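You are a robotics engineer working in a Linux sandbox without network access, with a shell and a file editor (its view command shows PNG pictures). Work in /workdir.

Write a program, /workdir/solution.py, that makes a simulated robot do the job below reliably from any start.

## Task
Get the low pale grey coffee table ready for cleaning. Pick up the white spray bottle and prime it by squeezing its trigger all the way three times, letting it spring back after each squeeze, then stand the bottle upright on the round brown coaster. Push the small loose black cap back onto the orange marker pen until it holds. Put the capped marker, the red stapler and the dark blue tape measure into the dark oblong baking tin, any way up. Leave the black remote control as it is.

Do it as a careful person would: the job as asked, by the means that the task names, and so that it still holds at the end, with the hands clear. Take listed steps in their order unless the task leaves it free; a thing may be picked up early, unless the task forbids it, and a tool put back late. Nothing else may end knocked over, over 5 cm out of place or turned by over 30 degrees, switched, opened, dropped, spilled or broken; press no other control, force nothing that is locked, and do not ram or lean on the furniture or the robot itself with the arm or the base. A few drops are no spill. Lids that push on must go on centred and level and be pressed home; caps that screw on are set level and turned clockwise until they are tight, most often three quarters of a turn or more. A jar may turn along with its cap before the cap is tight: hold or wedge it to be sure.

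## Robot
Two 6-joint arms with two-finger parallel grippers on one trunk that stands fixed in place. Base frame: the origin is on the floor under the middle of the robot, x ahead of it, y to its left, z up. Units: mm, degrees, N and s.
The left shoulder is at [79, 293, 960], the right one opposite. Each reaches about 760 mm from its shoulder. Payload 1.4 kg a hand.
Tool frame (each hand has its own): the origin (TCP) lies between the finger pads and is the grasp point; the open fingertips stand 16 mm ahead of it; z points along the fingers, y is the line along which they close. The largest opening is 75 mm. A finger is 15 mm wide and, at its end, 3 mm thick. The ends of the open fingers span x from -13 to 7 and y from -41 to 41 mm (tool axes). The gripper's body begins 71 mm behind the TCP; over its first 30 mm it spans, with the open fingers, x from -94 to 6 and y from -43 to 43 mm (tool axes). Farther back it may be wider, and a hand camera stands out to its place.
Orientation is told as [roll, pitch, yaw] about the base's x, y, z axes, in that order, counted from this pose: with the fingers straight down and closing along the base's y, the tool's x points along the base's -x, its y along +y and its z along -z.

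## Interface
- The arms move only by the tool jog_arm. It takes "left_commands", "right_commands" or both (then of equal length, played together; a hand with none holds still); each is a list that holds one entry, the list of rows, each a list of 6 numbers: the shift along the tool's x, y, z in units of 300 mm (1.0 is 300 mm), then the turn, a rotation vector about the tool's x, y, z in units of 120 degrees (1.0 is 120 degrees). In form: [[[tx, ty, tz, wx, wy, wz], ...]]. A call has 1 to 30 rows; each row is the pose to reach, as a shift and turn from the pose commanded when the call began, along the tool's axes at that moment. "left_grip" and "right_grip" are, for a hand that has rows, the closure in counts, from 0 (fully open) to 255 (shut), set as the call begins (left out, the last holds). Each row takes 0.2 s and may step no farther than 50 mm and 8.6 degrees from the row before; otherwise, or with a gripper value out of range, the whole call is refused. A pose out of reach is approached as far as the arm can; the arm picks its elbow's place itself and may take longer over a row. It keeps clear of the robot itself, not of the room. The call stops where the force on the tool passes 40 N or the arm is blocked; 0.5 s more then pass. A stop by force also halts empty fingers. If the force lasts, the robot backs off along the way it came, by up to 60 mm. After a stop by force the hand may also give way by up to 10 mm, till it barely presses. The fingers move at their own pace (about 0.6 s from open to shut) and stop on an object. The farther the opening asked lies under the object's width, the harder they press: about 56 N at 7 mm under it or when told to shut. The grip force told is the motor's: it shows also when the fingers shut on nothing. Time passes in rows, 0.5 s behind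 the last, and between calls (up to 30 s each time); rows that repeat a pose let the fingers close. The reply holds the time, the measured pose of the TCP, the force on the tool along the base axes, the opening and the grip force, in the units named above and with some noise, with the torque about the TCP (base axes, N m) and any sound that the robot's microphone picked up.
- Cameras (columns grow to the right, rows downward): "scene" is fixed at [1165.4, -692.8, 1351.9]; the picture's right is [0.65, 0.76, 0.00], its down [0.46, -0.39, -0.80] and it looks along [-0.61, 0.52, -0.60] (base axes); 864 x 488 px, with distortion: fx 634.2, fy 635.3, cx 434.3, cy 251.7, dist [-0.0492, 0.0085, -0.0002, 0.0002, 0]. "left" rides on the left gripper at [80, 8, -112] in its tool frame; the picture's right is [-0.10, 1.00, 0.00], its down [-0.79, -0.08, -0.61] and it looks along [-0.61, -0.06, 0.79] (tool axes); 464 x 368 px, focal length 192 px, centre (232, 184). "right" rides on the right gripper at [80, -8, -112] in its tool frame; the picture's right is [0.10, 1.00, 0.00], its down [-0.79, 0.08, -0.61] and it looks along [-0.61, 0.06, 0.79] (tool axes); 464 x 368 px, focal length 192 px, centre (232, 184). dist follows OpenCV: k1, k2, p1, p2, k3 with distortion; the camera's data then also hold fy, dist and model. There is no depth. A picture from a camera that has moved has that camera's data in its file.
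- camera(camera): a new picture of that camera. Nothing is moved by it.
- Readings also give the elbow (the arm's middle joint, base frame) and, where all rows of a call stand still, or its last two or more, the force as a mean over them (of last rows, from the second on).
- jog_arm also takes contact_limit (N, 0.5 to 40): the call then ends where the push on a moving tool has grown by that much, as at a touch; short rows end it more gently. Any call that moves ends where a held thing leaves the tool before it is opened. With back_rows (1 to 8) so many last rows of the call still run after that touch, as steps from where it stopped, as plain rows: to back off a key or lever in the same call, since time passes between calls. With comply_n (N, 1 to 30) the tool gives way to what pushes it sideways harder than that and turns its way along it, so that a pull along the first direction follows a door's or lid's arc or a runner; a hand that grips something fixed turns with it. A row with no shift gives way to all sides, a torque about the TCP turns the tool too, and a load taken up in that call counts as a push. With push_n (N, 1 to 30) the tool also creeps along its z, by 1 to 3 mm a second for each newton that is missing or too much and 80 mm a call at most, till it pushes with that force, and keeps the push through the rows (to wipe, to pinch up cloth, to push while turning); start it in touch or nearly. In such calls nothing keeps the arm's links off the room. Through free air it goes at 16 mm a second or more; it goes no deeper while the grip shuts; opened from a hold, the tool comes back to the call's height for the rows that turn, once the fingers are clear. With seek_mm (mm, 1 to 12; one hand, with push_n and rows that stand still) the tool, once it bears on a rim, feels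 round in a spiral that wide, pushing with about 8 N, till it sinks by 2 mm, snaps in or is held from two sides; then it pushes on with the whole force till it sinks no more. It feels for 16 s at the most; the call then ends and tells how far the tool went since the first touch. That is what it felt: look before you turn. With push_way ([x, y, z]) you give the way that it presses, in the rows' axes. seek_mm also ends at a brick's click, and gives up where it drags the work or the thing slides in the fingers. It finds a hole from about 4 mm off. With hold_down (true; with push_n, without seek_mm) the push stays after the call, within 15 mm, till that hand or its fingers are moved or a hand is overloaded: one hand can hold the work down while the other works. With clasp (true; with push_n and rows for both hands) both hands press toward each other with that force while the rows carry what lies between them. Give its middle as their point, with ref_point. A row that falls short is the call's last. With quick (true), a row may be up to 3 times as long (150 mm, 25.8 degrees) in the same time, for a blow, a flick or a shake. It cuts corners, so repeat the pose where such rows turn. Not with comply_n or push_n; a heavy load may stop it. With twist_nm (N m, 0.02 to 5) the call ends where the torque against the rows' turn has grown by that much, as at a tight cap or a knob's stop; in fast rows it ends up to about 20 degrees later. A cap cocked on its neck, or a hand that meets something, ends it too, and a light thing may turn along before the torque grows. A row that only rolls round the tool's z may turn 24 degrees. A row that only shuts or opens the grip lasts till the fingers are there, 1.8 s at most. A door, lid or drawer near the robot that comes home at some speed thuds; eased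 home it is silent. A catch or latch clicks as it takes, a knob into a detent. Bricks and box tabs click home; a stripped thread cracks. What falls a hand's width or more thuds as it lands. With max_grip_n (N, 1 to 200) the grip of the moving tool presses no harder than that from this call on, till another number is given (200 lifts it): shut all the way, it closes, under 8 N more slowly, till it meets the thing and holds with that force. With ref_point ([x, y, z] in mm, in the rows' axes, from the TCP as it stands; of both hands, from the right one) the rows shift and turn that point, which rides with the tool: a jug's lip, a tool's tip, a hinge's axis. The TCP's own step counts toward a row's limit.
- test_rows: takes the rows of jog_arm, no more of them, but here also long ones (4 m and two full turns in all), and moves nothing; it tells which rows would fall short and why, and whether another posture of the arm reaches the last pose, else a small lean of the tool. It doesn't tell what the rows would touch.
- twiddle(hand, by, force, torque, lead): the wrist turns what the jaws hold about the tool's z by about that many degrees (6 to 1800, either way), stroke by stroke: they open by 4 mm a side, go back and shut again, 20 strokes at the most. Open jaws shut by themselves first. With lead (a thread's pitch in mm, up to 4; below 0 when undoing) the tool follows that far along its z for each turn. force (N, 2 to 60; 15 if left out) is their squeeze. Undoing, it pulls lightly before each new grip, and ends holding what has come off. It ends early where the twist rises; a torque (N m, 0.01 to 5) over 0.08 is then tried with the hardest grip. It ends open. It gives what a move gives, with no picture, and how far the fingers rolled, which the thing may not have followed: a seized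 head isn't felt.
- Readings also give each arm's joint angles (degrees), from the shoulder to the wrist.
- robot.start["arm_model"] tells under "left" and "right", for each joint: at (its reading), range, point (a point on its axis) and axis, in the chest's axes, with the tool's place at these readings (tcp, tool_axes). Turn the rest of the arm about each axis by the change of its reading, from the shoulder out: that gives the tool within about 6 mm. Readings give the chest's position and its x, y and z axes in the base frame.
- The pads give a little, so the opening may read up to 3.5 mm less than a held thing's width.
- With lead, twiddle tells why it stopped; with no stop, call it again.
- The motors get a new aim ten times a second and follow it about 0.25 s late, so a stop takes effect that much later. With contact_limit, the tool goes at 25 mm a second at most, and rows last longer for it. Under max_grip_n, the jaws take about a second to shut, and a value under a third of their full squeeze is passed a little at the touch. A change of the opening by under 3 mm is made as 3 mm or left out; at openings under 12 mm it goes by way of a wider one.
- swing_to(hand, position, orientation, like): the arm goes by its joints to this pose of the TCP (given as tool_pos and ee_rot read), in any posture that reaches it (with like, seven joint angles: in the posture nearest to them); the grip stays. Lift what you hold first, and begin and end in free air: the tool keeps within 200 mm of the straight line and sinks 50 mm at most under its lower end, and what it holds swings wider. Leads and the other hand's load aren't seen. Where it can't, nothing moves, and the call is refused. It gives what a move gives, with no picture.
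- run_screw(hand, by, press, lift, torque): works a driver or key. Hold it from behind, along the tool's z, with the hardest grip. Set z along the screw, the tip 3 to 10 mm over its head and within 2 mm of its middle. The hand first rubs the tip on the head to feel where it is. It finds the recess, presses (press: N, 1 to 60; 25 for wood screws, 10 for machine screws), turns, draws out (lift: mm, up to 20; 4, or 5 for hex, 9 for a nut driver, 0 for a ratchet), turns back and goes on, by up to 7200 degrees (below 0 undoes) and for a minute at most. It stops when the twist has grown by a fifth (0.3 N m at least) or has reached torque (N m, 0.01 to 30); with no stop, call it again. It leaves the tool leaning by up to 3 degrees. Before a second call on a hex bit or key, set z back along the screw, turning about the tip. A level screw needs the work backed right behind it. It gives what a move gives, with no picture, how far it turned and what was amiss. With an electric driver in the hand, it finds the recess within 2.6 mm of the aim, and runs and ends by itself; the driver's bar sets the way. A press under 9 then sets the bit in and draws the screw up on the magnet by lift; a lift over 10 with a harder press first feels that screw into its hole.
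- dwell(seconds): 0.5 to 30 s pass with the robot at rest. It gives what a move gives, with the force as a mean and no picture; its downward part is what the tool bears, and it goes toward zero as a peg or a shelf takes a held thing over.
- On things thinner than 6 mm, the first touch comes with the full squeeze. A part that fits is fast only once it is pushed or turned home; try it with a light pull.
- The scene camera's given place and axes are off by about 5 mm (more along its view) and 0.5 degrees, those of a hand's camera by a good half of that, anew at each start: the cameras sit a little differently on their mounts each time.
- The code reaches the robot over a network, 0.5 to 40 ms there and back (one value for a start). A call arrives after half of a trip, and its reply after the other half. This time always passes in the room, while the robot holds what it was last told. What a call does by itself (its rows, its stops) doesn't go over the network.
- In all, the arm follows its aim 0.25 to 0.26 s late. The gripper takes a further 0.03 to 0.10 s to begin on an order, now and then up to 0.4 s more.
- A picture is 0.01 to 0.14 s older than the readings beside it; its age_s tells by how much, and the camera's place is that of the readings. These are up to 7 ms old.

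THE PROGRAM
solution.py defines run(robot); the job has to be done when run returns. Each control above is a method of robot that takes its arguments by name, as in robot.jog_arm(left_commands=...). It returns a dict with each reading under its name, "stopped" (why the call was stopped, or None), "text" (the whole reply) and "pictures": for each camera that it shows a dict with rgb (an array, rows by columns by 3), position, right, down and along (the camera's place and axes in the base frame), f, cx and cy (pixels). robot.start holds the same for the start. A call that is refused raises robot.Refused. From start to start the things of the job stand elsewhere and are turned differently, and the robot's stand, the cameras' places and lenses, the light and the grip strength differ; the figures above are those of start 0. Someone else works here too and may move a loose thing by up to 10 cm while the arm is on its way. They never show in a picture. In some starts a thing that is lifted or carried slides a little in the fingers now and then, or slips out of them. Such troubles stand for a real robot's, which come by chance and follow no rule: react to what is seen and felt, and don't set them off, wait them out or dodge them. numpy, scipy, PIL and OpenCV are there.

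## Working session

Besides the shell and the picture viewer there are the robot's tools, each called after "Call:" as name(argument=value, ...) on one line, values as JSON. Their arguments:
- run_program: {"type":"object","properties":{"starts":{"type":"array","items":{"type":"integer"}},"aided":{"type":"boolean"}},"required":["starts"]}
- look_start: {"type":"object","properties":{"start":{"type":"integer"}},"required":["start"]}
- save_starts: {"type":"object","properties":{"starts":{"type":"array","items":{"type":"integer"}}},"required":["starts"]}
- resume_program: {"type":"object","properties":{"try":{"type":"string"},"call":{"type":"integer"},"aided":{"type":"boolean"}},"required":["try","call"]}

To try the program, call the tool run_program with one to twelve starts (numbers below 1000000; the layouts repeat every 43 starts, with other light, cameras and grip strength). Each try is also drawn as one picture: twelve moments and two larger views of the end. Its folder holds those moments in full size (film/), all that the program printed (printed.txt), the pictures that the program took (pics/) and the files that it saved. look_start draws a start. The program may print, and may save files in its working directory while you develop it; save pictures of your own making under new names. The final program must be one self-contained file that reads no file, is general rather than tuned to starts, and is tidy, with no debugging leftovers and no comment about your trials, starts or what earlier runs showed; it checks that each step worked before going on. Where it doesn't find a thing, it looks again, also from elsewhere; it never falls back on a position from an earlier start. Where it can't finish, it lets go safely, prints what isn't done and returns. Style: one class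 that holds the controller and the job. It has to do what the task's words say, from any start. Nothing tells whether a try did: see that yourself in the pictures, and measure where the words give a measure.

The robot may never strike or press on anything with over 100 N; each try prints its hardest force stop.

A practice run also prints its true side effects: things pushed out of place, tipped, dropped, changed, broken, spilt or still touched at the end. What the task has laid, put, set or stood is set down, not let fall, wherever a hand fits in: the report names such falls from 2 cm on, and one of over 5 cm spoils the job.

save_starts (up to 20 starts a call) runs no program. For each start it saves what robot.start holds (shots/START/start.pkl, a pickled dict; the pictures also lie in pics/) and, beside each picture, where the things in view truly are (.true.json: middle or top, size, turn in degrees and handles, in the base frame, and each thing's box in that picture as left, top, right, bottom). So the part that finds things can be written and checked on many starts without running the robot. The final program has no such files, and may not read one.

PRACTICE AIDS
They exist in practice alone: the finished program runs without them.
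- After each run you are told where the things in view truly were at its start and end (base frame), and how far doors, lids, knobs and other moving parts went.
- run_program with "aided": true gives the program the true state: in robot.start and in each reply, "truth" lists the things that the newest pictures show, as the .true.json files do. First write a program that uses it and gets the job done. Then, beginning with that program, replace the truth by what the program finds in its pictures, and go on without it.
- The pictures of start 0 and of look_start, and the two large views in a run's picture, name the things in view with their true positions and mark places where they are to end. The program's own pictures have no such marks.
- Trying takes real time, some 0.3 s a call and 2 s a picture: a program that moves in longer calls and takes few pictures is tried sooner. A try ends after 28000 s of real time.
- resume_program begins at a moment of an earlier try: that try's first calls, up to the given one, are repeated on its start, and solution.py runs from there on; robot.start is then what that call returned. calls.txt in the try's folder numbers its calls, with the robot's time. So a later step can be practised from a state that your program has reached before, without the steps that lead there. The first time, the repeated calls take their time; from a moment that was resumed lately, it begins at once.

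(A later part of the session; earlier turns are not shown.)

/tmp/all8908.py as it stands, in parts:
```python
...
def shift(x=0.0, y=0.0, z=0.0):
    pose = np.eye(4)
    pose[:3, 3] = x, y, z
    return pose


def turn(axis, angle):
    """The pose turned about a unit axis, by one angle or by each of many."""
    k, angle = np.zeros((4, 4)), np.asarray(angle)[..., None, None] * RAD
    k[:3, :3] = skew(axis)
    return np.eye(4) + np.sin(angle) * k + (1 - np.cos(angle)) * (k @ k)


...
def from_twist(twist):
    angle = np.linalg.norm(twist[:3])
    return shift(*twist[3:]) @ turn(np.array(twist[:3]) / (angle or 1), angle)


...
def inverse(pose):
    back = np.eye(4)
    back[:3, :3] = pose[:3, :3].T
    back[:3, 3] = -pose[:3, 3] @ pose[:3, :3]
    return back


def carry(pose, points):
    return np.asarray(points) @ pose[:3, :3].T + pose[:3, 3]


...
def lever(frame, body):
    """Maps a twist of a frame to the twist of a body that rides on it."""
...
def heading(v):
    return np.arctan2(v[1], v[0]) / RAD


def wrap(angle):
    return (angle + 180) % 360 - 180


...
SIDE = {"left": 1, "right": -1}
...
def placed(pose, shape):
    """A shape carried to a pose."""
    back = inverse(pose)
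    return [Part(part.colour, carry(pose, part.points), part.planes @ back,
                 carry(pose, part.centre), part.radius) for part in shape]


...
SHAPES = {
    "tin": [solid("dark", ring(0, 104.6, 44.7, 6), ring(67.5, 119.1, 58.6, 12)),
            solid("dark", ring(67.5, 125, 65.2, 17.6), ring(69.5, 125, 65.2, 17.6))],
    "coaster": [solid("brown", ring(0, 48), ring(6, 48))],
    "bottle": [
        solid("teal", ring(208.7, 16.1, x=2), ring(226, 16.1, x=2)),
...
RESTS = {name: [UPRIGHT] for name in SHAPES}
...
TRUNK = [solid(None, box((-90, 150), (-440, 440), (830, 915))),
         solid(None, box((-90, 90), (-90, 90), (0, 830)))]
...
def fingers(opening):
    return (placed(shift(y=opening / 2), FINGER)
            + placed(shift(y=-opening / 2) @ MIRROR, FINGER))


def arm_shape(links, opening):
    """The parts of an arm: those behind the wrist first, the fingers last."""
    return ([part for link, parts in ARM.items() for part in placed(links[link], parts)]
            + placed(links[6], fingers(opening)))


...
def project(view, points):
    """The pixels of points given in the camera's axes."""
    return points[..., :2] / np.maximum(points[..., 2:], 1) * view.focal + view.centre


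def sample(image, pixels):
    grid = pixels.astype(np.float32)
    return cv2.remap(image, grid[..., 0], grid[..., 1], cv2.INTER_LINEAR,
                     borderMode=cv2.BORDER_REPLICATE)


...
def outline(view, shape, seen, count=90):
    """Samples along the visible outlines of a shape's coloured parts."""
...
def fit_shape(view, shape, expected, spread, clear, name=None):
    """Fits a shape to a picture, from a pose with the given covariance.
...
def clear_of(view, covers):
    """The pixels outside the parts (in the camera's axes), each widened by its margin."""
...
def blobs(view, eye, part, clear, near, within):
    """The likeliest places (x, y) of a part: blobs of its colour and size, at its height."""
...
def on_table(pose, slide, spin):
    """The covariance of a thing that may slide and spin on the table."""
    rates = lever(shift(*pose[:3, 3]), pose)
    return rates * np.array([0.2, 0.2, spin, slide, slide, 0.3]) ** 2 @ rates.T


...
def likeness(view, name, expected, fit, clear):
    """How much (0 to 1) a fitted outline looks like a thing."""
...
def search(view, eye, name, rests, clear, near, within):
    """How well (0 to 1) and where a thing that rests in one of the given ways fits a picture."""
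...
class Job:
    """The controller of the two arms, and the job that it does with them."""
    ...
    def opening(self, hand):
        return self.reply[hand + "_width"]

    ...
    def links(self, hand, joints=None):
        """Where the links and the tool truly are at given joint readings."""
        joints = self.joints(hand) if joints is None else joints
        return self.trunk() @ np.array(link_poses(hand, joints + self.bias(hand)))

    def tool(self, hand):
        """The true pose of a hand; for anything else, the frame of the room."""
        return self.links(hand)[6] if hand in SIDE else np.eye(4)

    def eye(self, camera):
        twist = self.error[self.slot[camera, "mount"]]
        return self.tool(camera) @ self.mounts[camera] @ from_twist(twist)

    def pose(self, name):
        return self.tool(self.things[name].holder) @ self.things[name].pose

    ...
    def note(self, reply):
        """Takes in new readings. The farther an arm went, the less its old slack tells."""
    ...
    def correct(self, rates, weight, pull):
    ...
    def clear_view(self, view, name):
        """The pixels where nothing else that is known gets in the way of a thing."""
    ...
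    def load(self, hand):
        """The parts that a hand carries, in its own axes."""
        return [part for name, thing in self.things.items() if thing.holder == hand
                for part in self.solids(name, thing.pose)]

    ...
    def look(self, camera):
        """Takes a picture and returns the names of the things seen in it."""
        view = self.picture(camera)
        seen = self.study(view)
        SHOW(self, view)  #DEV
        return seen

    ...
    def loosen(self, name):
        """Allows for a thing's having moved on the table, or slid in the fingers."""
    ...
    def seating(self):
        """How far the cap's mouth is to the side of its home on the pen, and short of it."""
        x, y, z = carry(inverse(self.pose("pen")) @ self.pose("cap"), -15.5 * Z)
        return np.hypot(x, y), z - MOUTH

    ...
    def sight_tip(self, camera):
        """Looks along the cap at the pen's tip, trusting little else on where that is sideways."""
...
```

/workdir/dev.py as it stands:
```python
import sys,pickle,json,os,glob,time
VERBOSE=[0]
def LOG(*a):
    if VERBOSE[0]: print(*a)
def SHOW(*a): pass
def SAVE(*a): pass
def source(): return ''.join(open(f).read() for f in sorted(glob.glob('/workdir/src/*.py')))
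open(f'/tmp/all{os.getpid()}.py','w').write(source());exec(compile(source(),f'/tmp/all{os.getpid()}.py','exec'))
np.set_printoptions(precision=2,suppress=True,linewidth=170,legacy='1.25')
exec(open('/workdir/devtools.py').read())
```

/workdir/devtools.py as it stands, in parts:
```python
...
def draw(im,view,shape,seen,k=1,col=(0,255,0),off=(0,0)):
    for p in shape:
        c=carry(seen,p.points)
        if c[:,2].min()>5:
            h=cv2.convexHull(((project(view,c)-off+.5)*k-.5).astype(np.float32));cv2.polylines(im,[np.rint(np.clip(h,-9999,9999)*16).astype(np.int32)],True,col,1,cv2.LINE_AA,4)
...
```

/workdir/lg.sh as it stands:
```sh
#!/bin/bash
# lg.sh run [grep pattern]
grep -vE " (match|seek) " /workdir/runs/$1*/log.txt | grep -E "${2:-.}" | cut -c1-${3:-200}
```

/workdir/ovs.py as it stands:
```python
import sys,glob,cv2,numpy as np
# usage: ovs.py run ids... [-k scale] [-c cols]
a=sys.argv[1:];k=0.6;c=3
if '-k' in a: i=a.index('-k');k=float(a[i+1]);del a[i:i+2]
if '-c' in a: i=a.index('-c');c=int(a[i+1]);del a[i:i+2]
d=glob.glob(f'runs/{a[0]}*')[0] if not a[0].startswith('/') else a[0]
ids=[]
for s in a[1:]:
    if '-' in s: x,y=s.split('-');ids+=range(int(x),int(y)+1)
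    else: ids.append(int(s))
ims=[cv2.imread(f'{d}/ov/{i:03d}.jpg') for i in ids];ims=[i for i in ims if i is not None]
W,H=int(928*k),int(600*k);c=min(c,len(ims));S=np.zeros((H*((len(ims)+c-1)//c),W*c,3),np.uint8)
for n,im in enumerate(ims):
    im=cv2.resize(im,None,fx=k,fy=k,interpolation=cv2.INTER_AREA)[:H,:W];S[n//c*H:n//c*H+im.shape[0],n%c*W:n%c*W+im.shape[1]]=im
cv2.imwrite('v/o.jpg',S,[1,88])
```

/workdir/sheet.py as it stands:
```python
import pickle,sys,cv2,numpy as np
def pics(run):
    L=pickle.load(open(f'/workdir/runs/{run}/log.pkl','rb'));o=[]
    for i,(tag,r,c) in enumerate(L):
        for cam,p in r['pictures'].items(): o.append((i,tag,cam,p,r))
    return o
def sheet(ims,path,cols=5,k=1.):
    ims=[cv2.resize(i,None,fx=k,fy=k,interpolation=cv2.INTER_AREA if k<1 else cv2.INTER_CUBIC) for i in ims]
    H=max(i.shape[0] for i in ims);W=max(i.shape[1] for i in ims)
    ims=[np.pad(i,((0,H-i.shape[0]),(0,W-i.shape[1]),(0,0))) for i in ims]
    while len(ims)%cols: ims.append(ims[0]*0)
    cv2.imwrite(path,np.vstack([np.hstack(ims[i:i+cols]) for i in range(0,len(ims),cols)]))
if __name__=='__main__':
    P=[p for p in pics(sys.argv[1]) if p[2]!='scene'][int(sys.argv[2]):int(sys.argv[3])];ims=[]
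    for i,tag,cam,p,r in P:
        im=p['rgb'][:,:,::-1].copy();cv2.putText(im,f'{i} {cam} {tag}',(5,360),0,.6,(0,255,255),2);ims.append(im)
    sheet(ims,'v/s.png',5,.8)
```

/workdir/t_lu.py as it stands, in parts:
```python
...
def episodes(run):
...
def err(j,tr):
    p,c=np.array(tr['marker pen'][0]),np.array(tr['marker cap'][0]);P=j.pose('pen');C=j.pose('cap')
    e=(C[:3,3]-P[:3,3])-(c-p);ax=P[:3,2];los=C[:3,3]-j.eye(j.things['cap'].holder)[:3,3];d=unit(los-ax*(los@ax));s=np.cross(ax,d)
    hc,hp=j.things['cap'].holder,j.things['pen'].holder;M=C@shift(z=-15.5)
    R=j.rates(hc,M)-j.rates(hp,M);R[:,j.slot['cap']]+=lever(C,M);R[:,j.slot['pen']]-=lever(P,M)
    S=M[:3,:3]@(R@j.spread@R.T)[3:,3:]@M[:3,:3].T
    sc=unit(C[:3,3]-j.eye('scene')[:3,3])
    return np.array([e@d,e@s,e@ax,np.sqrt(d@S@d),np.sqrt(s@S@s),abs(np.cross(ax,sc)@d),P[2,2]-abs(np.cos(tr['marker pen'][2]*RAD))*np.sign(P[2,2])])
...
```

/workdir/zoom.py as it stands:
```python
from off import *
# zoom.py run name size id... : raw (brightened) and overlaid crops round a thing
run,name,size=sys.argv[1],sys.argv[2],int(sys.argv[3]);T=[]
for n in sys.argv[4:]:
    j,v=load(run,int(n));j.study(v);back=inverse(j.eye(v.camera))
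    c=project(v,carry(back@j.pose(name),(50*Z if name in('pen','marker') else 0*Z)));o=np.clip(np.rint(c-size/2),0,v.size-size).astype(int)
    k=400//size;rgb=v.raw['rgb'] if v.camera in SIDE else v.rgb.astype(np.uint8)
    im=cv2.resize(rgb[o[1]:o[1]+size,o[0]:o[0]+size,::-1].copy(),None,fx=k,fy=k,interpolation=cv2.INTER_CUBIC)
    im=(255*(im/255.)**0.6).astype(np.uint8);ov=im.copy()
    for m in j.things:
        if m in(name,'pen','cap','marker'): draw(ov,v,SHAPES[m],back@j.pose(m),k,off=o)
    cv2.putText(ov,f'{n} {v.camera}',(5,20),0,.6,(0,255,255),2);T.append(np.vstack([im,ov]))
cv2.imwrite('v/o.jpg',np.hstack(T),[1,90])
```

```bash
cd /workdir && cat > t_lu2.py <<'EOF'
from t_lu import *
mode=sys.argv[1];T=[]
def mask(self,view,hand,cap):
    back=inverse(self.eye(view.camera));covers=[(placed(back,TRUNK)[0],10)]
    for h in SIDE:
        parts=arm_shape(back@self.links(h),self.opening(h))
        covers+=[(p,4) for p in (parts[:-6] if h==hand else parts)]
    for o in self.things:
        if o!='cap' or cap:
            if o in('cap','pen','tin','remote','tape'): covers+=[(p,1) for p in placed(back@self.pose(o),SHAPES[o])]
    return clear_of(view,covers)
def sight_cap(self,view):
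    hand=self.things['cap'].holder;eye=self.eye(view.camera)
    def fit(shape,body,own,clear,tag):
        rates=self.rates(hand,body)-self.rates(view.camera,body);rates[:,self.slot[view.camera,'mount']]-=lever(eye,body)
        if own: rates[:,self.slot['cap']]+=np.eye(6)
        f=fit_shape(view,shape,inverse(self.eye(view.camera))@body,rates@self.spread@rates.T,clear,'cap')
        out.append(('match',0,'cap',f and (tag,round(f.quality,2),round(f.shown,2),round(f.surprise,1))))
        if f and f.quality>0.7 and f.shown>0.12 and f.surprise<20: self.correct(rates,f.weight,f.pull)
    if 'a' in mode: fit(fingers(self.opening(hand)),self.tool(hand),0,mask(self,view,hand,1),'a')
    if 'c' in mode: fit(SHAPES['cap']+placed(inverse(self.things['cap'].pose),fingers(self.opening(hand))),self.pose('cap'),1,mask(self,view,hand,0),'c')
    if 'b' in mode: fit(SHAPES['cap'],self.pose('cap'),1,self.clear_view(view,'cap'),'b')
    size=60;k=4;back=inverse(self.eye(view.camera));o=np.clip(np.rint(project(view,carry(back@self.pose('cap'),0*Z))-size/2),0,view.size-size).astype(int)
    im=cv2.resize(view.rgb.astype(np.uint8)[o[1]:o[1]+size,o[0]:o[0]+size,::-1].copy(),None,fx=k,fy=k,interpolation=cv2.INTER_CUBIC);im=(255*(im/255.)**0.7).astype(np.uint8);ov=im.copy()
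    draw(ov,view,SHAPES['pen'],back@self.pose('pen'),k,(255,255,0),off=o);draw(ov,view,SHAPES['cap'],back@self.pose('cap'),k,(0,255,0),off=o);draw(ov,view,fingers(self.opening(hand)),back@self.tool(hand),k,(0,200,255),off=o)
    self.im=np.vstack([im,ov])
Job.sight_cap=sight_cap
for run in sys.argv[2:]:
    for ep in episodes(run):
        j=None
        for pics,seen in ep:
            if j is not None:
                j.note(load(run,pics[0][0])[0].reply);j.loosen('pen');j.loosen('cap')
            for k,(n,cam,tr) in enumerate(pics):
                j2,v=load(run,n);j=j or j2;out.clear()
                j.picture=lambda c:v
                if k==2: j.sight_tip(cam)
                else: j.look(cam)
                if k==0: j.sight_cap(v);sc=[o[3] for o in out if o[0]=='match' and o[2]=='cap'][-len(mode):]
        if tr and 'marker cap' in tr and 'marker pen' in tr:
            e=err(j,tr);T.append(j.im);print(run,n,'err depth %+.1f side %+.1f axial %+.1f | sd %.1f %.1f | use %.2f'%tuple(e[:6]),sc,'seat',np.round(j.seating(),1))
cv2.imwrite('v/o.jpg',np.hstack(T))
EOF
for m in b c; do (timeout 280 python t_lu2.py $m 026_start3 026_start13 026_start4 024_start1 024_start5 024_start6 > /tmp/lu_$m.txt 2>&1 &) ; done; sleep 100; timeout 280 python t_lu2.py ab 026_start3 026_start13 026_start4 024_start1 024_start5 024_start6 > /tmp/lu_ab.txt 2>&1; cat /tmp/lu_b.txt /tmp/lu_c.txt /tmp/lu_ab.txt
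```

```text
026_start3 77 err depth -1.3 side -0.4 axial -0.1 | sd 1.9 0.5 | use 0.67 [('b', 1.0, 0.2, 0.0)] seat [ 3.9 26. ]
026_start3 92 err depth +0.0 side -0.2 axial +1.1 | sd 2.1 0.5 | use 0.67 [('b', 1.0, 0.25, 0.1)] seat [ 5.6 27.9]
026_start13 280 err depth +2.6 side -0.7 axial -0.0 | sd 4.0 0.8 | use 0.85 [None] seat [ 1.7 22.6]
026_start4 51 err depth +1.5 side +0.0 axial +3.5 | sd 2.8 0.5 | use 0.76 [None] seat [ 1.3 25.3]
024_start1 54 err depth +0.0 side -0.9 axial -0.1 | sd 4.0 0.8 | use 0.06 [('b', 0.22, 0.24, 0.0)] seat [ 0.4 24.5]
024_start5 121 err depth +0.7 side +0.8 axial -3.0 | sd 4.1 0.9 | use 0.84 [None] seat [ 0.5 25.5]
024_start6 57 err depth +0.7 side +1.1 axial +0.5 | sd 1.5 0.8 | use 0.89 [('b', 1.0, 0.22, 0.0)] seat [ 2.2 24.8]
026_start3 77 err depth +3.7 side -0.4 axial -2.9 | sd 2.5 0.5 | use 0.67 [('c', 0.5, 0.74, 2.0)] seat [ 0.2 23.1]
026_start3 92 err depth +6.0 side -0.1 axial -2.3 | sd 2.5 0.5 | use 0.67 [('c', 0.48, 0.72, 4.3)] seat [ 1.5 24.4]
026_start13 280 err depth +10.1 side -1.3 axial -5.6 | sd 1.9 0.8 | use 0.84 [('c', 0.72, 0.31, 1.4)] seat [ 1.9 19.9]
026_start4 51 err depth +1.5 side +0.0 axial +3.5 | sd 2.8 0.5 | use 0.76 [None] seat [ 1.3 25.3]
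024_start1 54 err depth +0.1 side -0.8 axial -0.1 | sd 4.0 0.8 | use 0.06 [('c', 0.27, 0.96, 0.1)] seat [ 0.4 24.5]
024_start5 121 err depth +0.7 side +0.8 axial -3.0 | sd 4.1 0.9 | use 0.84 [None] seat [ 0.5 25.5]
024_start6 57 err depth +4.1 side +1.4 axial -1.2 | sd 1.5 0.8 | use 0.88 [('c', 0.87, 0.77, 0.8)] seat [ 2.7 24.1]
026_start3 77 err depth -1.3 side -0.4 axial -0.1 | sd 1.9 0.5 | use 0.67 [('a', 0.41, 0.61, 0.7), ('b', 1.0, 0.2, 0.0)] seat [ 3.9 26. ]
026_start3 92 err depth +0.0 side -0.2 axial +1.1 | sd 2.1 0.5 | use 0.67 [('a', 0.54, 0.59, 0.8), ('b', 1.0, 0.25, 0.1)] seat [ 5.6 27.9]
026_start13 280 err depth +2.6 side -0.7 axial -0.0 | sd 4.0 0.8 | use 0.85 [('a', 0.07, 0.3, 0.4), None] seat [ 1.7 22.6]
026_start4 51 err depth +1.5 side +0.0 axial +3.5 | sd 2.8 0.5 | use 0.76 [None, None] seat [ 1.3 25.3]
024_start1 54 err depth -0.1 side -0.8 axial +0.1 | sd 4.0 0.8 | use 0.06 [('a', 0.05, 0.48, 0.0), ('b', 0.23, 0.27, 0.0)] seat [ 0.7 24.7]
024_start5 121 err depth +0.7 side +0.8 axial -3.0 | sd 4.1 0.9 | use 0.84 [None, None] seat [ 0.5 25.5]
024_start6 57 err depth -0.4 side +0.9 axial +0.3 | sd 1.5 0.8 | use 0.89 [('a', 0.92, 0.7, 0.1), ('b', 1.0, 0.22, 0.0)] seat [ 2.7 24.7]
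```

View /workdir/v/o.jpg

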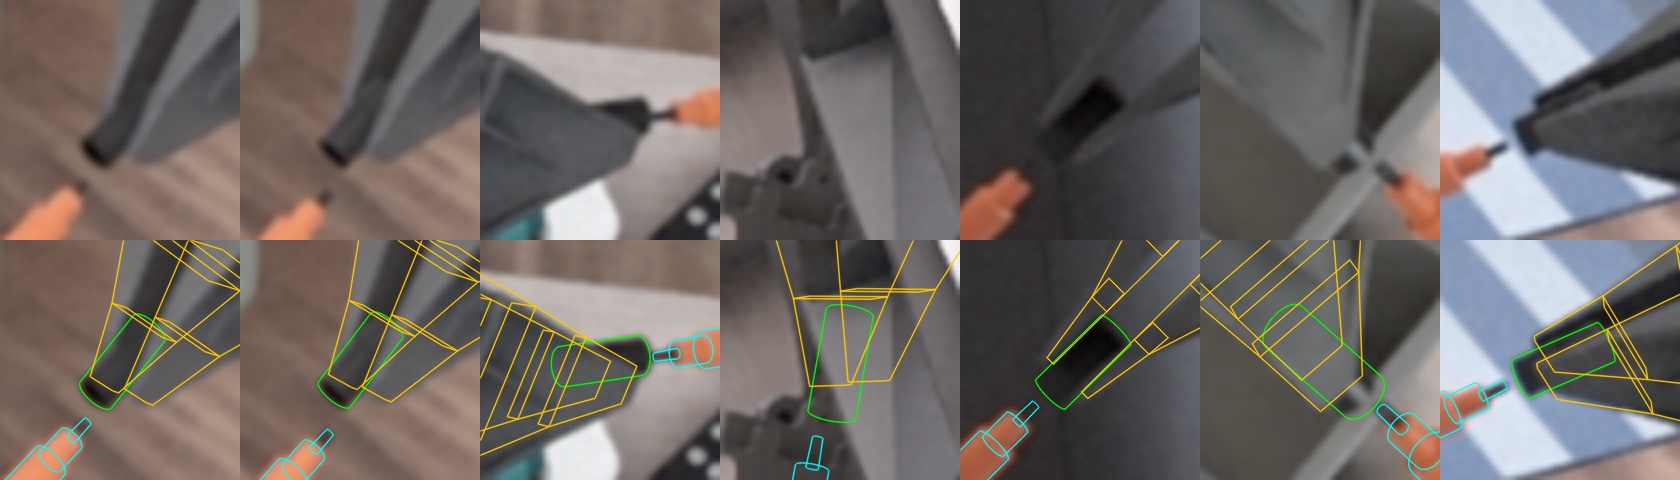

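```bash
cd /workdir && cat ed.py && python - <<'EOF'
from off import *
for run,n,name in (('026_start3',54,'pen'),('026_start3',100,'pen'),('026_start3',68,'pen'),('026_start3',68,'stapler'),('026_start3',53,'stapler'),('026_start3',69,'stapler'),('026_start3',69,'pen'),('026_start20',25,'pen'),('026_start20',30,'pen'),('026_start4',42,'pen'),('026_start3',5,'stapler'),('026_start3',3,'stapler')):
    j,v=load(run,n);seen=inverse(j.eye(v.camera))@j.pose(name)
    pts=[(0,0,z) for z in range(-30,40,10)] if name=='pen' else [(x,0,50-x/7) for x in range(-50,50,15)]
    px=project(v,carry(seen,np.array(pts,float)));rgb=sample(v.rgb,px[None])[0];L=np.log(rgb+8)
    print(run,n,name,rgb.mean(0).round(),'warm',(L[:,0]-L[:,1]).round(2),'hue',((L[:,1]-L[:,2])/(L[:,0]-L[:,1])).round(2),'map',sample(v.maps[1 if name=='pen' else 0],px[None]).round(1))
EOF
./lg.sh 026_start13 "TROUBLE|CHECK|SOUND|STOP|take |lay |mating|ready|NOPATH|width|squeeze|truth" 190 | awk '$1<130' | head -30; python ovs.py 026_start13 14 15 16 17 18 19 -k 0.6 -c 3
```

```text
def sub(f,a,b):
    f='/workdir/src/'+f.removesuffix('.py')+'.py';s=open(f).read();assert s.count(a)==1,(f,s.count(a),a);open(f,'w').write(s.replace(a,b))
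def cut(f,a,z,b):
    """replace from a up to (not including) z"""
    f='/workdir/src/'+f.removesuffix('.py')+'.py';s=open(f).read();assert s.count(a)==1,(f,s.count(a),a);i=s.index(a);k=len(s) if z is None else s.index(z,i+1);open(f,'w').write(s[:i]+b+s[k:])
026_start3 54 pen [141.  67.  52.] warm [0.6  0.66 0.66 0.7  0.71 0.75 0.74] hue [0.22 0.3  0.33 0.31 0.37 0.38 0.39] map [[0.4 1.  1.  1.  1.  1.  1. ]]
026_start3 100 pen [146. 140. 141.] warm [0.1  0.03 0.04 0.02 0.03 0.04 0.02] hue [ 0.05 -0.05 -0.1  -0.83 -1.04 -0.86 -0.13] map [[0. 0. 0. 0. 0. 0. 0.]]
026_start3 68 pen [212. 123. 101.] warm [0.43 0.53 0.55 0.52 0.52 0.52 0.53] hue [0.17 0.34 0.36 0.38 0.41 0.4  0.44] map [[0.1 1.  1.  1.  1.  1.  1. ]]
026_start3 68 stapler [216.  94.  92.] warm [0.86 0.85 0.8  0.76 0.74 0.74 0.76] hue [0.03 0.03 0.03 0.04 0.03 0.04 0.04] map [[1. 1. 1. 1. 1. 1. 1.]]
026_start3 53 stapler [177.  87.  93.] warm [0.59 0.67 0.66 0.66 0.68 0.69 0.72] hue [-0.08 -0.11 -0.08 -0.08 -0.09 -0.09 -0.09] map [[1. 1. 1. 1. 1. 1. 1.]]
026_start3 69 stapler [221.  97.  95.] warm [0.84 0.84 0.8  0.76 0.75 0.75 0.75] hue [0.02 0.02 0.02 0.02 0.02 0.01 0.02] map [[1. 1. 1. 1. 1. 1. 1.]]
026_start3 69 pen [187. 100.  67.] warm [0.03 0.45 0.68 0.65 0.65 0.63 0.64] hue [-1.29  0.31  0.63  0.69  0.66  0.68  0.65] map [[0.  0.9 1.  1.  1.  1.  1. ]]
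026_start20 25 pen [175.  79.  51.] warm [0.75 0.77 0.75 0.77 0.74 0.7  0.74] hue [0.58 0.56 0.51 0.51 0.52 0.51 0.47] map [[1. 1. 1. 1. 1. 1. 1.]]
026_start20 30 pen [255. 169. 118.] warm [0.37 0.38 0.38 0.41 0.41 0.4  0.42] hue [0.71 0.8  0.91 0.87 0.88 0.95 0.91] map [[0.5 0.5 0.5 0.6 0.6 0.6 0.6]]
026_start4 42 pen [180.  77.  44.] warm [0.84 0.8  0.79 0.79 0.8  0.77 0.76] hue [0.55 0.61 0.62 0.65 0.64 0.68 0.68] map [[1. 1. 1. 1. 1. 1. 1.]]
026_start3 5 stapler [206.  88.  86.] warm [0.84 0.84 0.81 0.77 0.77 0.77 0.79] hue [0.04 0.04 0.03 0.03 0.03 0.03 0.02] map [[1. 1. 1. 1. 1. 1. 1.]]
026_start3 3 stapler [204.  91.  88.] warm [0.87 0.85 0.77 0.7  0.68 0.7  0.74] hue [0.03 0.04 0.06 0.05 0.04 0.03 0.03] map [[1. 1. 1. 1. 1. 1. 1.]]
  34.9 CHECKPOINT primebottle call 41
  34.9 ready bottle 0.6
  58.6 take bottle right off [-0.45 -0.1   0.   -1.43  2.16 -1.2 ] grip [  0. 180.   0.   0.   0. 254.]
  59.9 width 23.8 25 50.1
  62.1 truth {'spray bottle': ([303.0, -127.0, 587.0], -32.0, 1)}
  62.1 squeeze plan 1.07 [330.  90. 502.]
  66.3 STOP stopped in row 9 (right hand): the held thing left the tool; the commanded pose is now the measured one []
  66.3 TROUBLE the bottle slipped from the fingers [('prime_bottle', 1717), ('move', 1208), ('drive', 1100), ('send', 1079), ('check_holds', 1270)]
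 111.4 TROUBLE the bottle can't be found [('prime_bottle', 1707), ('locate', 1421), ('find', 1415)]
```

View /workdir/v/o.jpg

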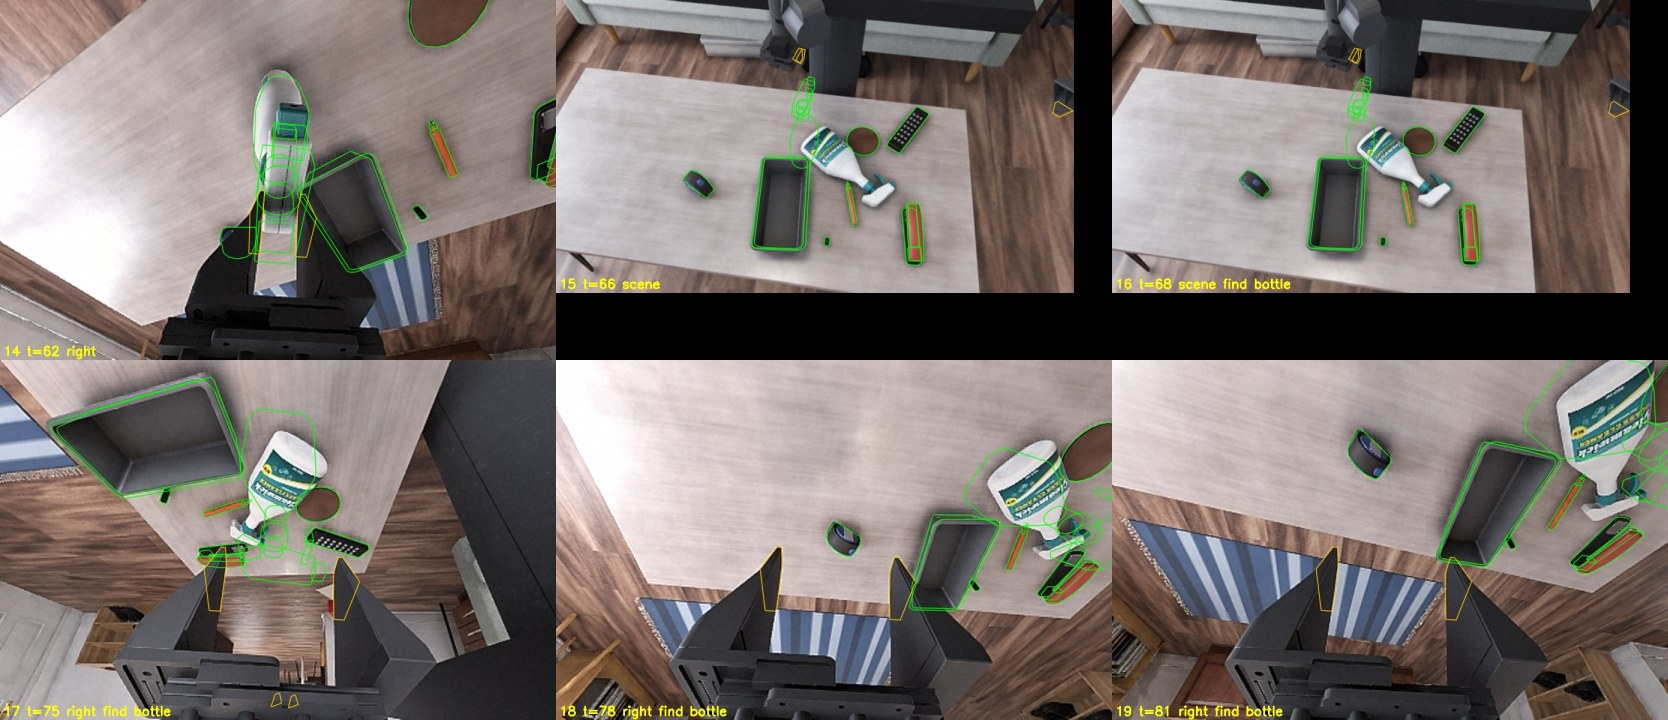

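```bash
cd /workdir && cat > /tmp/d1.py <<'EOF'
from off import *
for n in (16,17,19,20,21):
    j,v=load('026_start13',n);eye=j.eye(v.camera);clear=j.clear_view(v,'bottle')
    for r in (1,2):
        main=placed(RESTS['bottle'][r],[SHAPES['bottle'][0]])[0]
        print(n,r,[tuple(b) for b in blobs(v,eye,main,clear,0,np.inf)][:8])
        s,p=search(v,eye,'bottle',RESTS['bottle'][r:r+1],clear,0,np.inf);print('   ',round(s,2),p is not None and carry(p,[2,0,217]).round())
EOF
PYTHONPATH=. python /tmp/d1.py; grep "seek.*bottle" runs/026_start13/log.txt | awk '$1>60' | head -12; python zoom.py 026_start3 pen 100 48 51 54 57
```

```text
  68.4 seek scene bottle 0.59 (array([435.,  -3., 452.]), -104)
  74.9 seek right bottle 0.59 (array([624., 259., 481.]), -104)
  78.5 seek right bottle 0.67 (array([513., -96., 481.]), -165)
  80.8 seek right bottle 0.46 (array([ 334., -117.,  452.]), -152)
  83.2 seek right bottle 0 None
  86.1 seek right bottle 0 None
  90.2 seek scene bottle 0.61 (array([435.,  -3., 452.]), -105)
  96.0 seek left bottle 0.3 (array([315.,  93., 452.]), -177)
  99.9 seek left bottle 0.28 (array([300., 171., 452.]), 59)
 102.2 seek left bottle 0 None
 104.4 seek left bottle 0 None
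 107.3 seek left bottle 0 NoneTraceback (most recent call last):
  File "/tmp/d1.py", line 1, in <module>
    from off import *
  File "/workdir/off.py", line 1, in <module>
    from dev import *
  File "/workdir/dev.py", line 8, in <module>
    open(f'/tmp/all{os.getpid()}.py','w').write(source());exec(compile(source(),f'/tmp/all{os.getpid()}.py','exec'))
                                                          ~~~~^^^^^^^^^^^^^^^^^^^^^^^^^^^^^^^^^^^^^^^^^^^^^^^^^^^^^^
  File "/tmp/all8997.py", line 7, in <module>
    import cv2
ModuleNotFoundError: No module named 'cv2'
```

View /workdir/v/o.jpg

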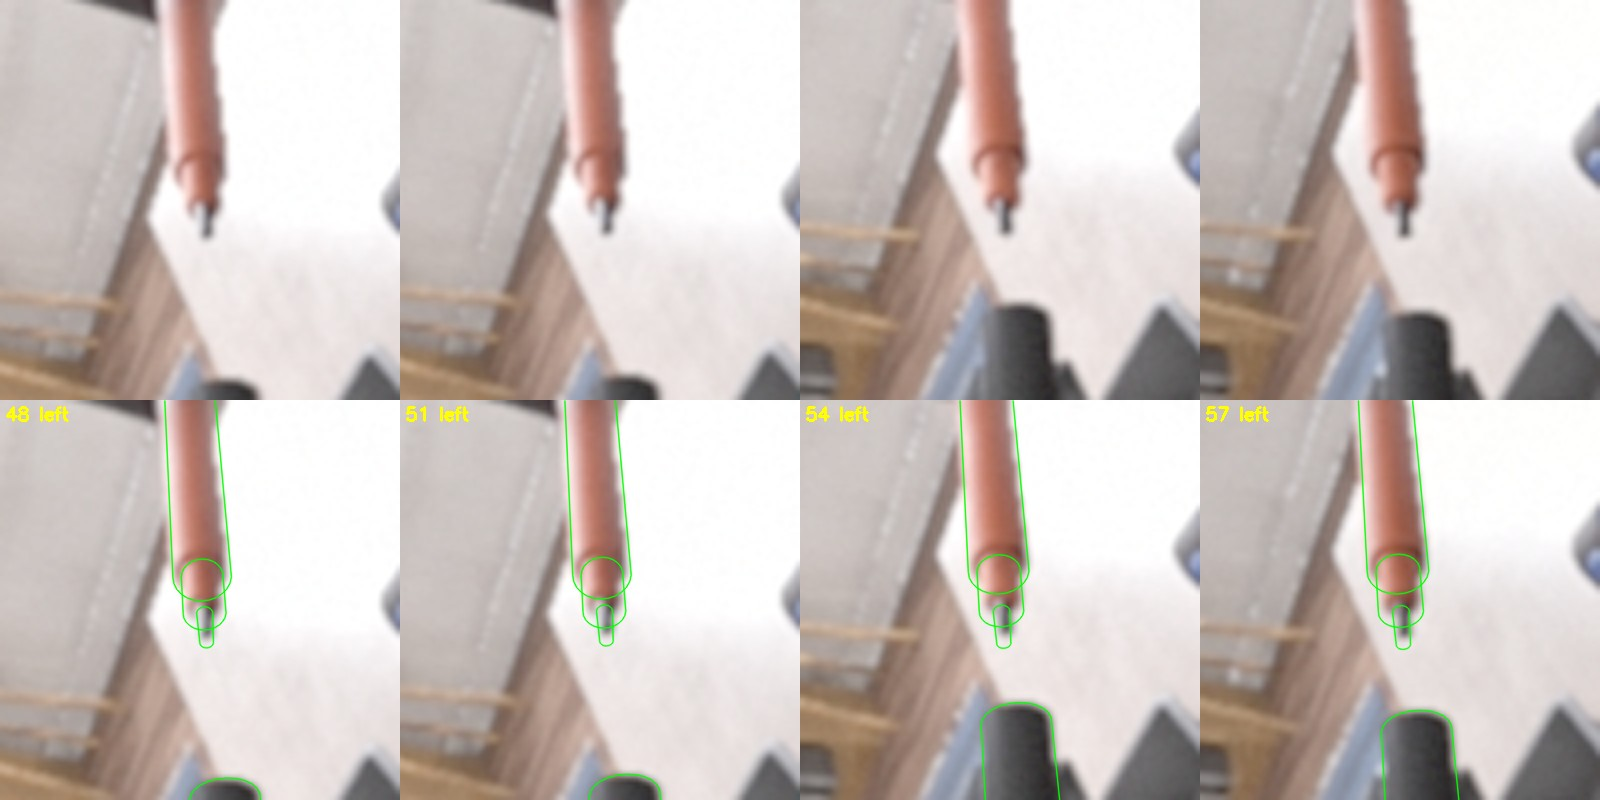

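```bash
cd /workdir && cp /tmp/d1.py t_d1.py && python t_d1.py; python ovs.py 026_start13 16 17 -k 1.0 -c 2
```

```text
16 1 [(440.0, 152.0), (408.0, 176.0), (424.0, 216.0), (332.0, -20.0), (340.0, 56.0), (304.0, 36.0), (372.0, 4.0)]
    0 False
16 2 [(440.0, 152.0), (408.0, 176.0), (424.0, 216.0), (332.0, -20.0), (340.0, 56.0), (304.0, 36.0), (372.0, 4.0)]
    0 False
17 1 [(452.0, 168.0), (424.0, 188.0), (376.0, 76.0), (352.0, 4.0), (740.0, -48.0)]
    0.6 [444. 152. 481.]
17 2 [(452.0, 168.0), (424.0, 188.0), (376.0, 76.0), (352.0, 4.0), (740.0, -48.0)]
    0.43 [449. 154. 481.]
19 1 [(448.0, 160.0), (420.0, 184.0), (372.0, 72.0), (384.0, 20.0), (348.0, 4.0)]
    0.4 [445. 151. 481.]
19 2 [(448.0, 160.0), (420.0, 184.0), (372.0, 72.0), (384.0, 20.0), (348.0, 4.0)]
    0 False
20 1 [(448.0, 156.0), (420.0, 184.0), (348.0, -8.0), (372.0, 60.0)]
    0 False
20 2 [(448.0, 156.0), (420.0, 184.0), (348.0, -8.0), (372.0, 60.0)]
    0 False
21 1 [(444.0, 156.0), (416.0, 180.0), (348.0, -8.0), (352.0, 72.0), (784.0, 8.0)]
    0 False
21 2 [(444.0, 156.0), (416.0, 180.0), (348.0, -8.0), (352.0, 72.0), (784.0, 8.0)]
    0 False
```

```bash
cd /workdir && cat > t_d1.py <<'EOF'
from off import *
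T=[]
for n in (16,17,19,22):
    j,v=load('026_start13',n);eye=j.eye(v.camera);clear=j.clear_view(v,'bottle');back=inverse(eye)
    best=None
    for r in (1,2):
      rest=RESTS['bottle'][r];main=placed(rest,[SHAPES['bottle'][0]])[0]
      for yaw in range(0,360,15):
        pose=shift(444,155)@turn(Z,yaw)@shift(*-main.centre[:2])@rest
        if abs(wrap(heading(pose[:2,2])-56))>20: continue
        sp=on_table(pose,6,8)+np.diag([1,1,1,4,4,4]);f=fit_shape(v,SHAPES['bottle'],back@pose,sp,clear,'bottle');rim=outline(v,SHAPES['bottle'],back@pose)
        print(n,r,yaw,f and (round(f.quality,2),round(f.shown,2),round(likeness(v,'bottle',back@pose,f,clear),2),f.twist.round()),round(rim.share,2),rim.depths.max().round(1))
        if best is None or (f and f.quality>best[0]): best=(f.quality if f else 0,pose@from_twist(f.twist) if f else pose)
    size=130;k=3;seen=back@best[1];o=np.clip(np.rint(project(v,carry(seen,180*Z))-size/2),0,v.size-size).astype(int)
    im=cv2.resize(v.rgb.astype(np.uint8)[o[1]:o[1]+size,o[0]:o[0]+size,::-1].copy(),None,fx=k,fy=k,interpolation=cv2.INTER_CUBIC);ov=im.copy();draw(ov,v,SHAPES['bottle'],seen,k,(0,255,0),off=o)
    m=cv2.resize(clear[o[1]:o[1]+size,o[0]:o[0]+size].astype(np.uint8),None,fx=k,fy=k);ov[m==0]//=2;T.append(np.vstack([im,ov]))
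cv2.imwrite('v/o.jpg',np.hstack(T))
EOF
python t_d1.py
```

```text
16 1 135 None 0.62 3.1
16 1 150 None 0.63 2.9
16 1 165 None 0.66 2.5
16 2 315 None 0.56 3.1
16 2 330 None 0.59 2.9
16 2 345 None 0.6 2.5
17 1 135 None 0.45 2.2
17 1 150 None 0.43 2.2
17 1 165 None 0.42 2.2
17 2 315 None 0.41 2.2
17 2 330 None 0.44 2.2
17 2 345 None 0.43 2.2
19 1 135 None 0.46 3.0
19 1 150 None 0.41 3.0
19 1 165 None 0.42 3.0
19 2 315 None 0.43 3.0
19 2 330 None 0.41 3.0
19 2 345 None 0.42 3.0
22 1 135 None 0.62 3.1
22 1 150 None 0.63 2.9
22 1 165 None 0.66 2.5
22 2 315 None 0.56 3.1
22 2 330 None 0.59 2.9
22 2 345 None 0.6 2.5
```

View /workdir/v/o.jpg

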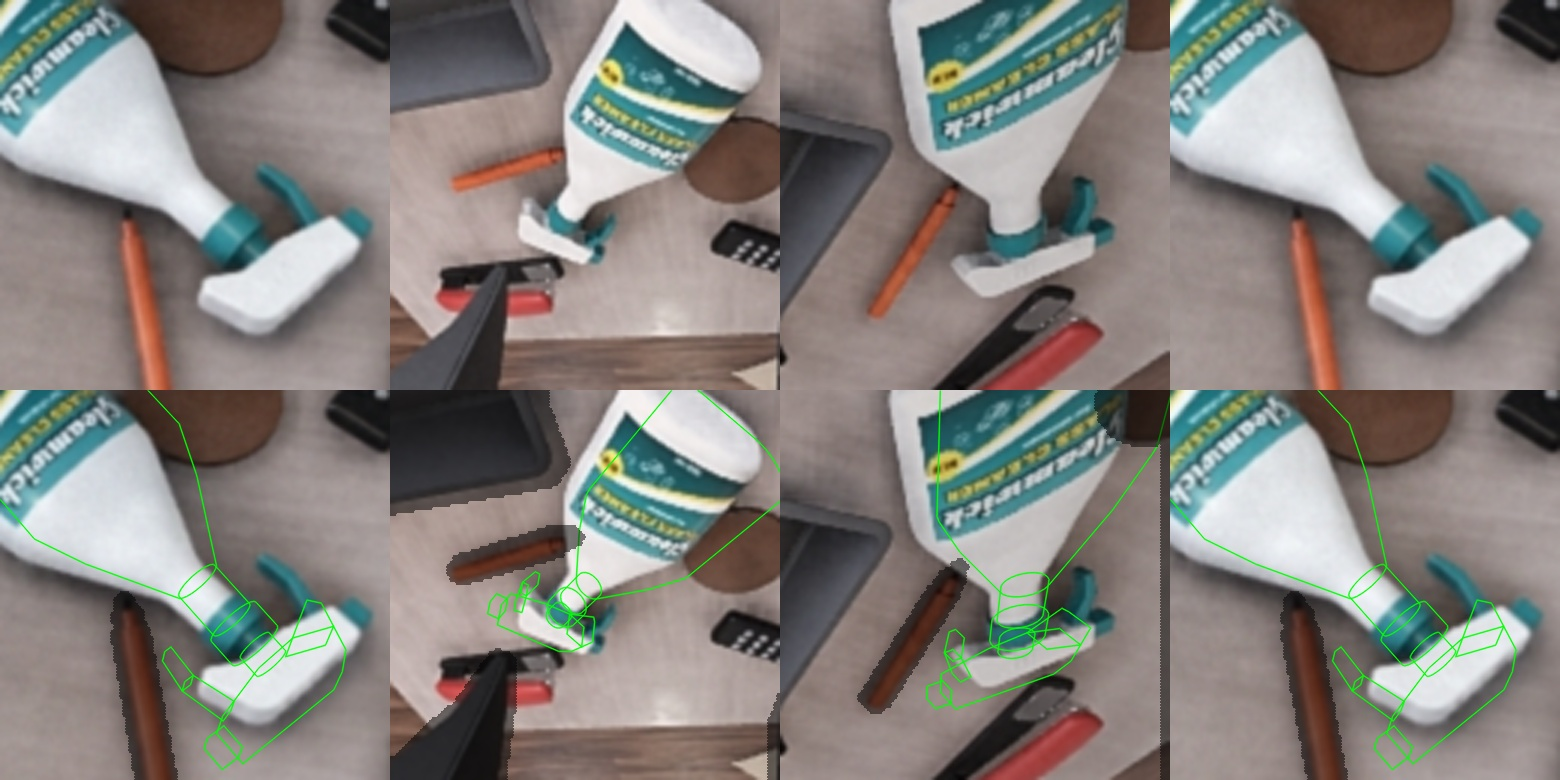

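```bash
cd /workdir && grep -l "take " runs/*/log.txt | sed 's/runs.//; s/.log.txt//' | tr '\n' ' '; echo; grep -E "left the tool|slipped|thud" runs/*/log.txt | cut -c1-150; ./lg.sh 026_start13 "TROUBLE|CHECK|SOUND|STOP|take |lay |mating|NOPATH|fall short" 260 | awk '$1>130' | grep -v "can't be found" | cut -c1-260
```

```text
015_start0 016_start0 017_start0 021_start0 021_start1 021_start2 021_start4 022_start0 022_start2 022_start5 022_start6 024_start1 024_start4 024_start5 024_start6 026_start13 026_start20 026_start3 026_start4 
runs/021_start0/log.txt: 910.4 STOP stopped in row 8 (right hand): the held thing left the tool; the commanded pose is now the measured one []
runs/021_start0/log.txt: 910.4 TROUBLE the stapler slipped from the fingers [('<lambda>', 1794), ('stow', 1745), ('lay', 1429), ('move', 1089), ('driv
runs/021_start0/log.txt: 941.5 STOP stopped in row 8 (right hand): the held thing left the tool; the commanded pose is now the measured one []
runs/021_start0/log.txt: 941.5 TROUBLE the stapler slipped from the fingers [('<lambda>', 1794), ('stow', 1745), ('lay', 1429), ('move', 1089), ('driv
runs/026_start13/log.txt:  66.3 STOP stopped in row 9 (right hand): the held thing left the tool; the commanded pose is now the measured one []
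runs/026_start13/log.txt:  66.3 TROUBLE the bottle slipped from the fingers [('prime_bottle', 1717), ('move', 1208), ('drive', 1100), ('send', 1079), 
runs/026_start20/log.txt: 342.5 SOUND heard: thud
runs/026_start3/log.txt: 561.4 TROUBLE the stapler slipped from the fingers [('<lambda>', 2050), ('stow', 1988), ('fetch', 1652), ('ready', 1623), ('l
 377.1 CHECKPOINT standbottle call 349
 731.6 CHECKPOINT cappen call 676
 747.0 take pen left off [-0.44  0.18  0.32  2.59  1.98  0.78] grip [-147.    0. -103.  -12.    0.  -10.]
 763.0 TROUBLE the arm met something [('cap_pen', 1923), ('fetch_pen_and_cap', 1780), ('ready', 1623), ('lay', 1595), ('glide', 1124)]
 777.0 lay pen left off [-0.81 -0.04  0.82 -0.55  1.61 -0.71]
 790.5 left hand would fall short: row 5, 6 (row 5: joint 2 at its end (1 is at the shoulder); short by 3.0 mm and 0.0 degrees; no clear posture reaches the last pose from here)
 790.5 TROUBLE the arm can't follow its path [('cap_pen', 1923), ('fetch_pen_and_cap', 1780), ('ready', 1631), ('take', 1562), ('line', 1113), ('drive', 1100), ('send', 1071)]
 804.5 take pen left off [ 0.51 -0.13 -0.08 -0.94 -0.87  1.98] grip [-116.    0. -138.  -12.    0.  -10.]
 816.4 TROUBLE the arm met something [('cap_pen', 1923), ('fetch_pen_and_cap', 1780), ('ready', 1623), ('lay', 1595), ('glide', 1124)]
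 826.8 lay pen left off [-1.11  0.41  0.26  1.13  2.06 -2.18]
 846.4 take cap left off [0.35 0.08 0.   1.1  0.04 1.74] grip [ 33. 124. -16.  -6.   4.  15.]
 858.4 STOP stopped in row 6 (left hand): the arm was blocked (hand on something outside); the commanded pose is now the measured one []
 858.4 lay cap left off [-0.21  2.03  1.06 -2.32  0.29 -2.19]
 876.6 take pen left off [ 0.26  0.08 -0.29 -0.77 -0.04  1.47] grip [-103.    0. -147.  -12.    0.  -22.]
 894.5 take cap right off [-0.31 -0.12 -0.04  1.23  3.01 -0.45] grip [ 39. 146. -10.   0.   0.  10.]
 897.5 mating plan 4.27 (array([ 18.75,  68.86, 105.54,  48.87,  36.09, -87.64]), array([ 43.17,  74.86,  89.06, -33.03, -41.56,  95.74]))
 911.7 CHECKPOINT faced call 855
 936.8 SOUND heard: snap
 946.8 CHECKPOINT putmarker call 913
 962.8 lay marker left off [-0.67  0.31  0.07  2.49 -1.28 -2.27]
 976.2 take marker left off [ 0.36 -0.09  0.17 -0.58  0.61  3.4 ] grip [-103.    0. -147.  -12.    0.    0.]
 984.8 lay marker left off [-0.82 -0.02 -0.81  2.09 -3.6  -3.11]
1000.1 take marker left off [ 0.38 -0.12  0.55  1.31  0.34  4.16] grip [-103.    0. -147.  -12.    0.    0.]
1008.6 lay marker left off [-1.75 -0.05 -0.9   0.02  2.33 -2.  ]
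1024.2 take marker left off [ 0.36  0.02  0.44 -0.16  0.7   3.47] grip [-103.    0. -147.  -12.    0.    0.]
1033.5 lay marker left off [-1.6   0.12 -1.01  1.4  -1.96 -3.23]
1053.3 take marker left off [-0.    0.25  0.34  1.43 -1.68  0.86] grip [  0.  80.   0. -12.   0.   0.]
1067.3 lay marker left off [-0.46  0.16 -0.14 -2.39 -0.53 -2.82]
1089.3 take marker right off [ 0.01 -0.04 -0.14  0.15 -0.18  1.19] grip [  0.  70.   0. -12.   0. -40.]
1105.0 lay marker right off [ 0.22 -0.05 -0.01 -2.31  1.45  0.5 ]
1109.8 CHECKPOINT putstapler call 1086
1123.8 take stapler left off [-0.25 -0.17  0.04  1.03  0.77 -0.11] grip [  0. 160.   0.   0.   0.  44.]
1141.2 lay stapler left off [-2.25  1.23  0.99  2.56  4.79 -5.41]
1167.1 take stapler right off [-0.23 -0.14  0.09  1.03  1.17 -0.09] grip [  0. 160.   0.   0.   0.  44.]
1181.3 lay stapler right off [ 0.24  0.63 -0.31  0.9  -0.17 -1.2 ]
1186.1 CHECKPOINT puttape call 1155
1195.7 take tape right off [-0.11 -0.13 -0.03  0.19 -1.47  0.01] grip [  0. 170.   0.   0.   0.  44.]
1207.9 lay tape right off [ 0.06  0.25  0.1  -1.2  -1.9  -3.83]
```

```bash
cd /workdir && ./lg.sh 026_start3 "glide|PIC|truth|take|STOP|TROUBLE" 170 | awk '$1>530 && $1<594'; python ovs.py 026_start3 $(./lg.sh 026_start3 "PIC" | awk '$1>540 && $1<578 {print $3}' | head -6) -k 0.6 -c 3
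```

```text
 534.7 PIC 194 left
 536.4 glide left 1.5 0.4
 536.4 PIC 195 left
 538.0 glide left 1.3 0.4
 539.7 take stapler left off [ 0.05 -0.01 -0.02  0.75  0.16  0.38] grip [-142.    0.    0.   25.   -4.   48.]
 543.6 glide left 2.0 0.6
 543.6 PIC 196 left
 543.6 truth {'stapler': ([653.0, 225.0, 493.0], -100.0, 2)}
 548.1 PIC 197 scene
 548.1 truth {'stapler': ([482.0, 265.0, 472.0], -77.0, 2)}
 548.1 PIC 198 left
 548.1 truth {'stapler': ([482.0, 265.0, 472.0], -77.0, 2)}
 549.7 glide left 8.0 0.9
 550.8 glide left 17.5 3.2
 552.3 glide left 17.1 3.1
 553.7 glide left 16.0 3.0
 553.7 TROUBLE the arm met something [('<lambda>', 2050), ('stow', 1988), ('fetch', 1652), ('ready', 1623), ('lay', 1595), ('glide', 1124)]
 553.7 PIC 199 scene
 553.7 truth {'stapler': ([498.0, 265.0, 468.0], -73.0, 0)}
 559.2 PIC 200 scene
 559.2 truth {'stapler': ([506.0, 314.0, 470.0], -110.0, 5)}
 559.2 PIC 201 left
 559.2 truth {'stapler': ([506.0, 314.0, 470.0], -110.0, 5)}
 561.4 TROUBLE the stapler slipped from the fingers [('<lambda>', 2050), ('stow', 1988), ('fetch', 1652), ('ready', 1623), ('lay', 1595), ('glide', 1118), ('line', 1113),
 564.0 PIC 202 scene
 566.1 PIC 203 scene
 572.7 PIC 204 left
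 572.7 PIC 205 scene
 576.2 PIC 206 left
 576.2 TROUBLE the stapler has been moved [('<lambda>', 2050), ('stow', 1988), ('fetch', 1652), ('take', 1559), ('confirm', 1538)]
 576.2 PIC 207 scene
 584.4 PIC 208 left
 586.5 glide left 1.9 0.4
 586.5 PIC 209 left
 588.1 glide left 3.5 0.5
 589.2 glide left 1.2 0.2
 591.0 take stapler left off [ 0.17  0.11  0.15 -0.7  -1.42  1.1 ] grip [  0. 127. 127.  57.  -2.  22.]
```

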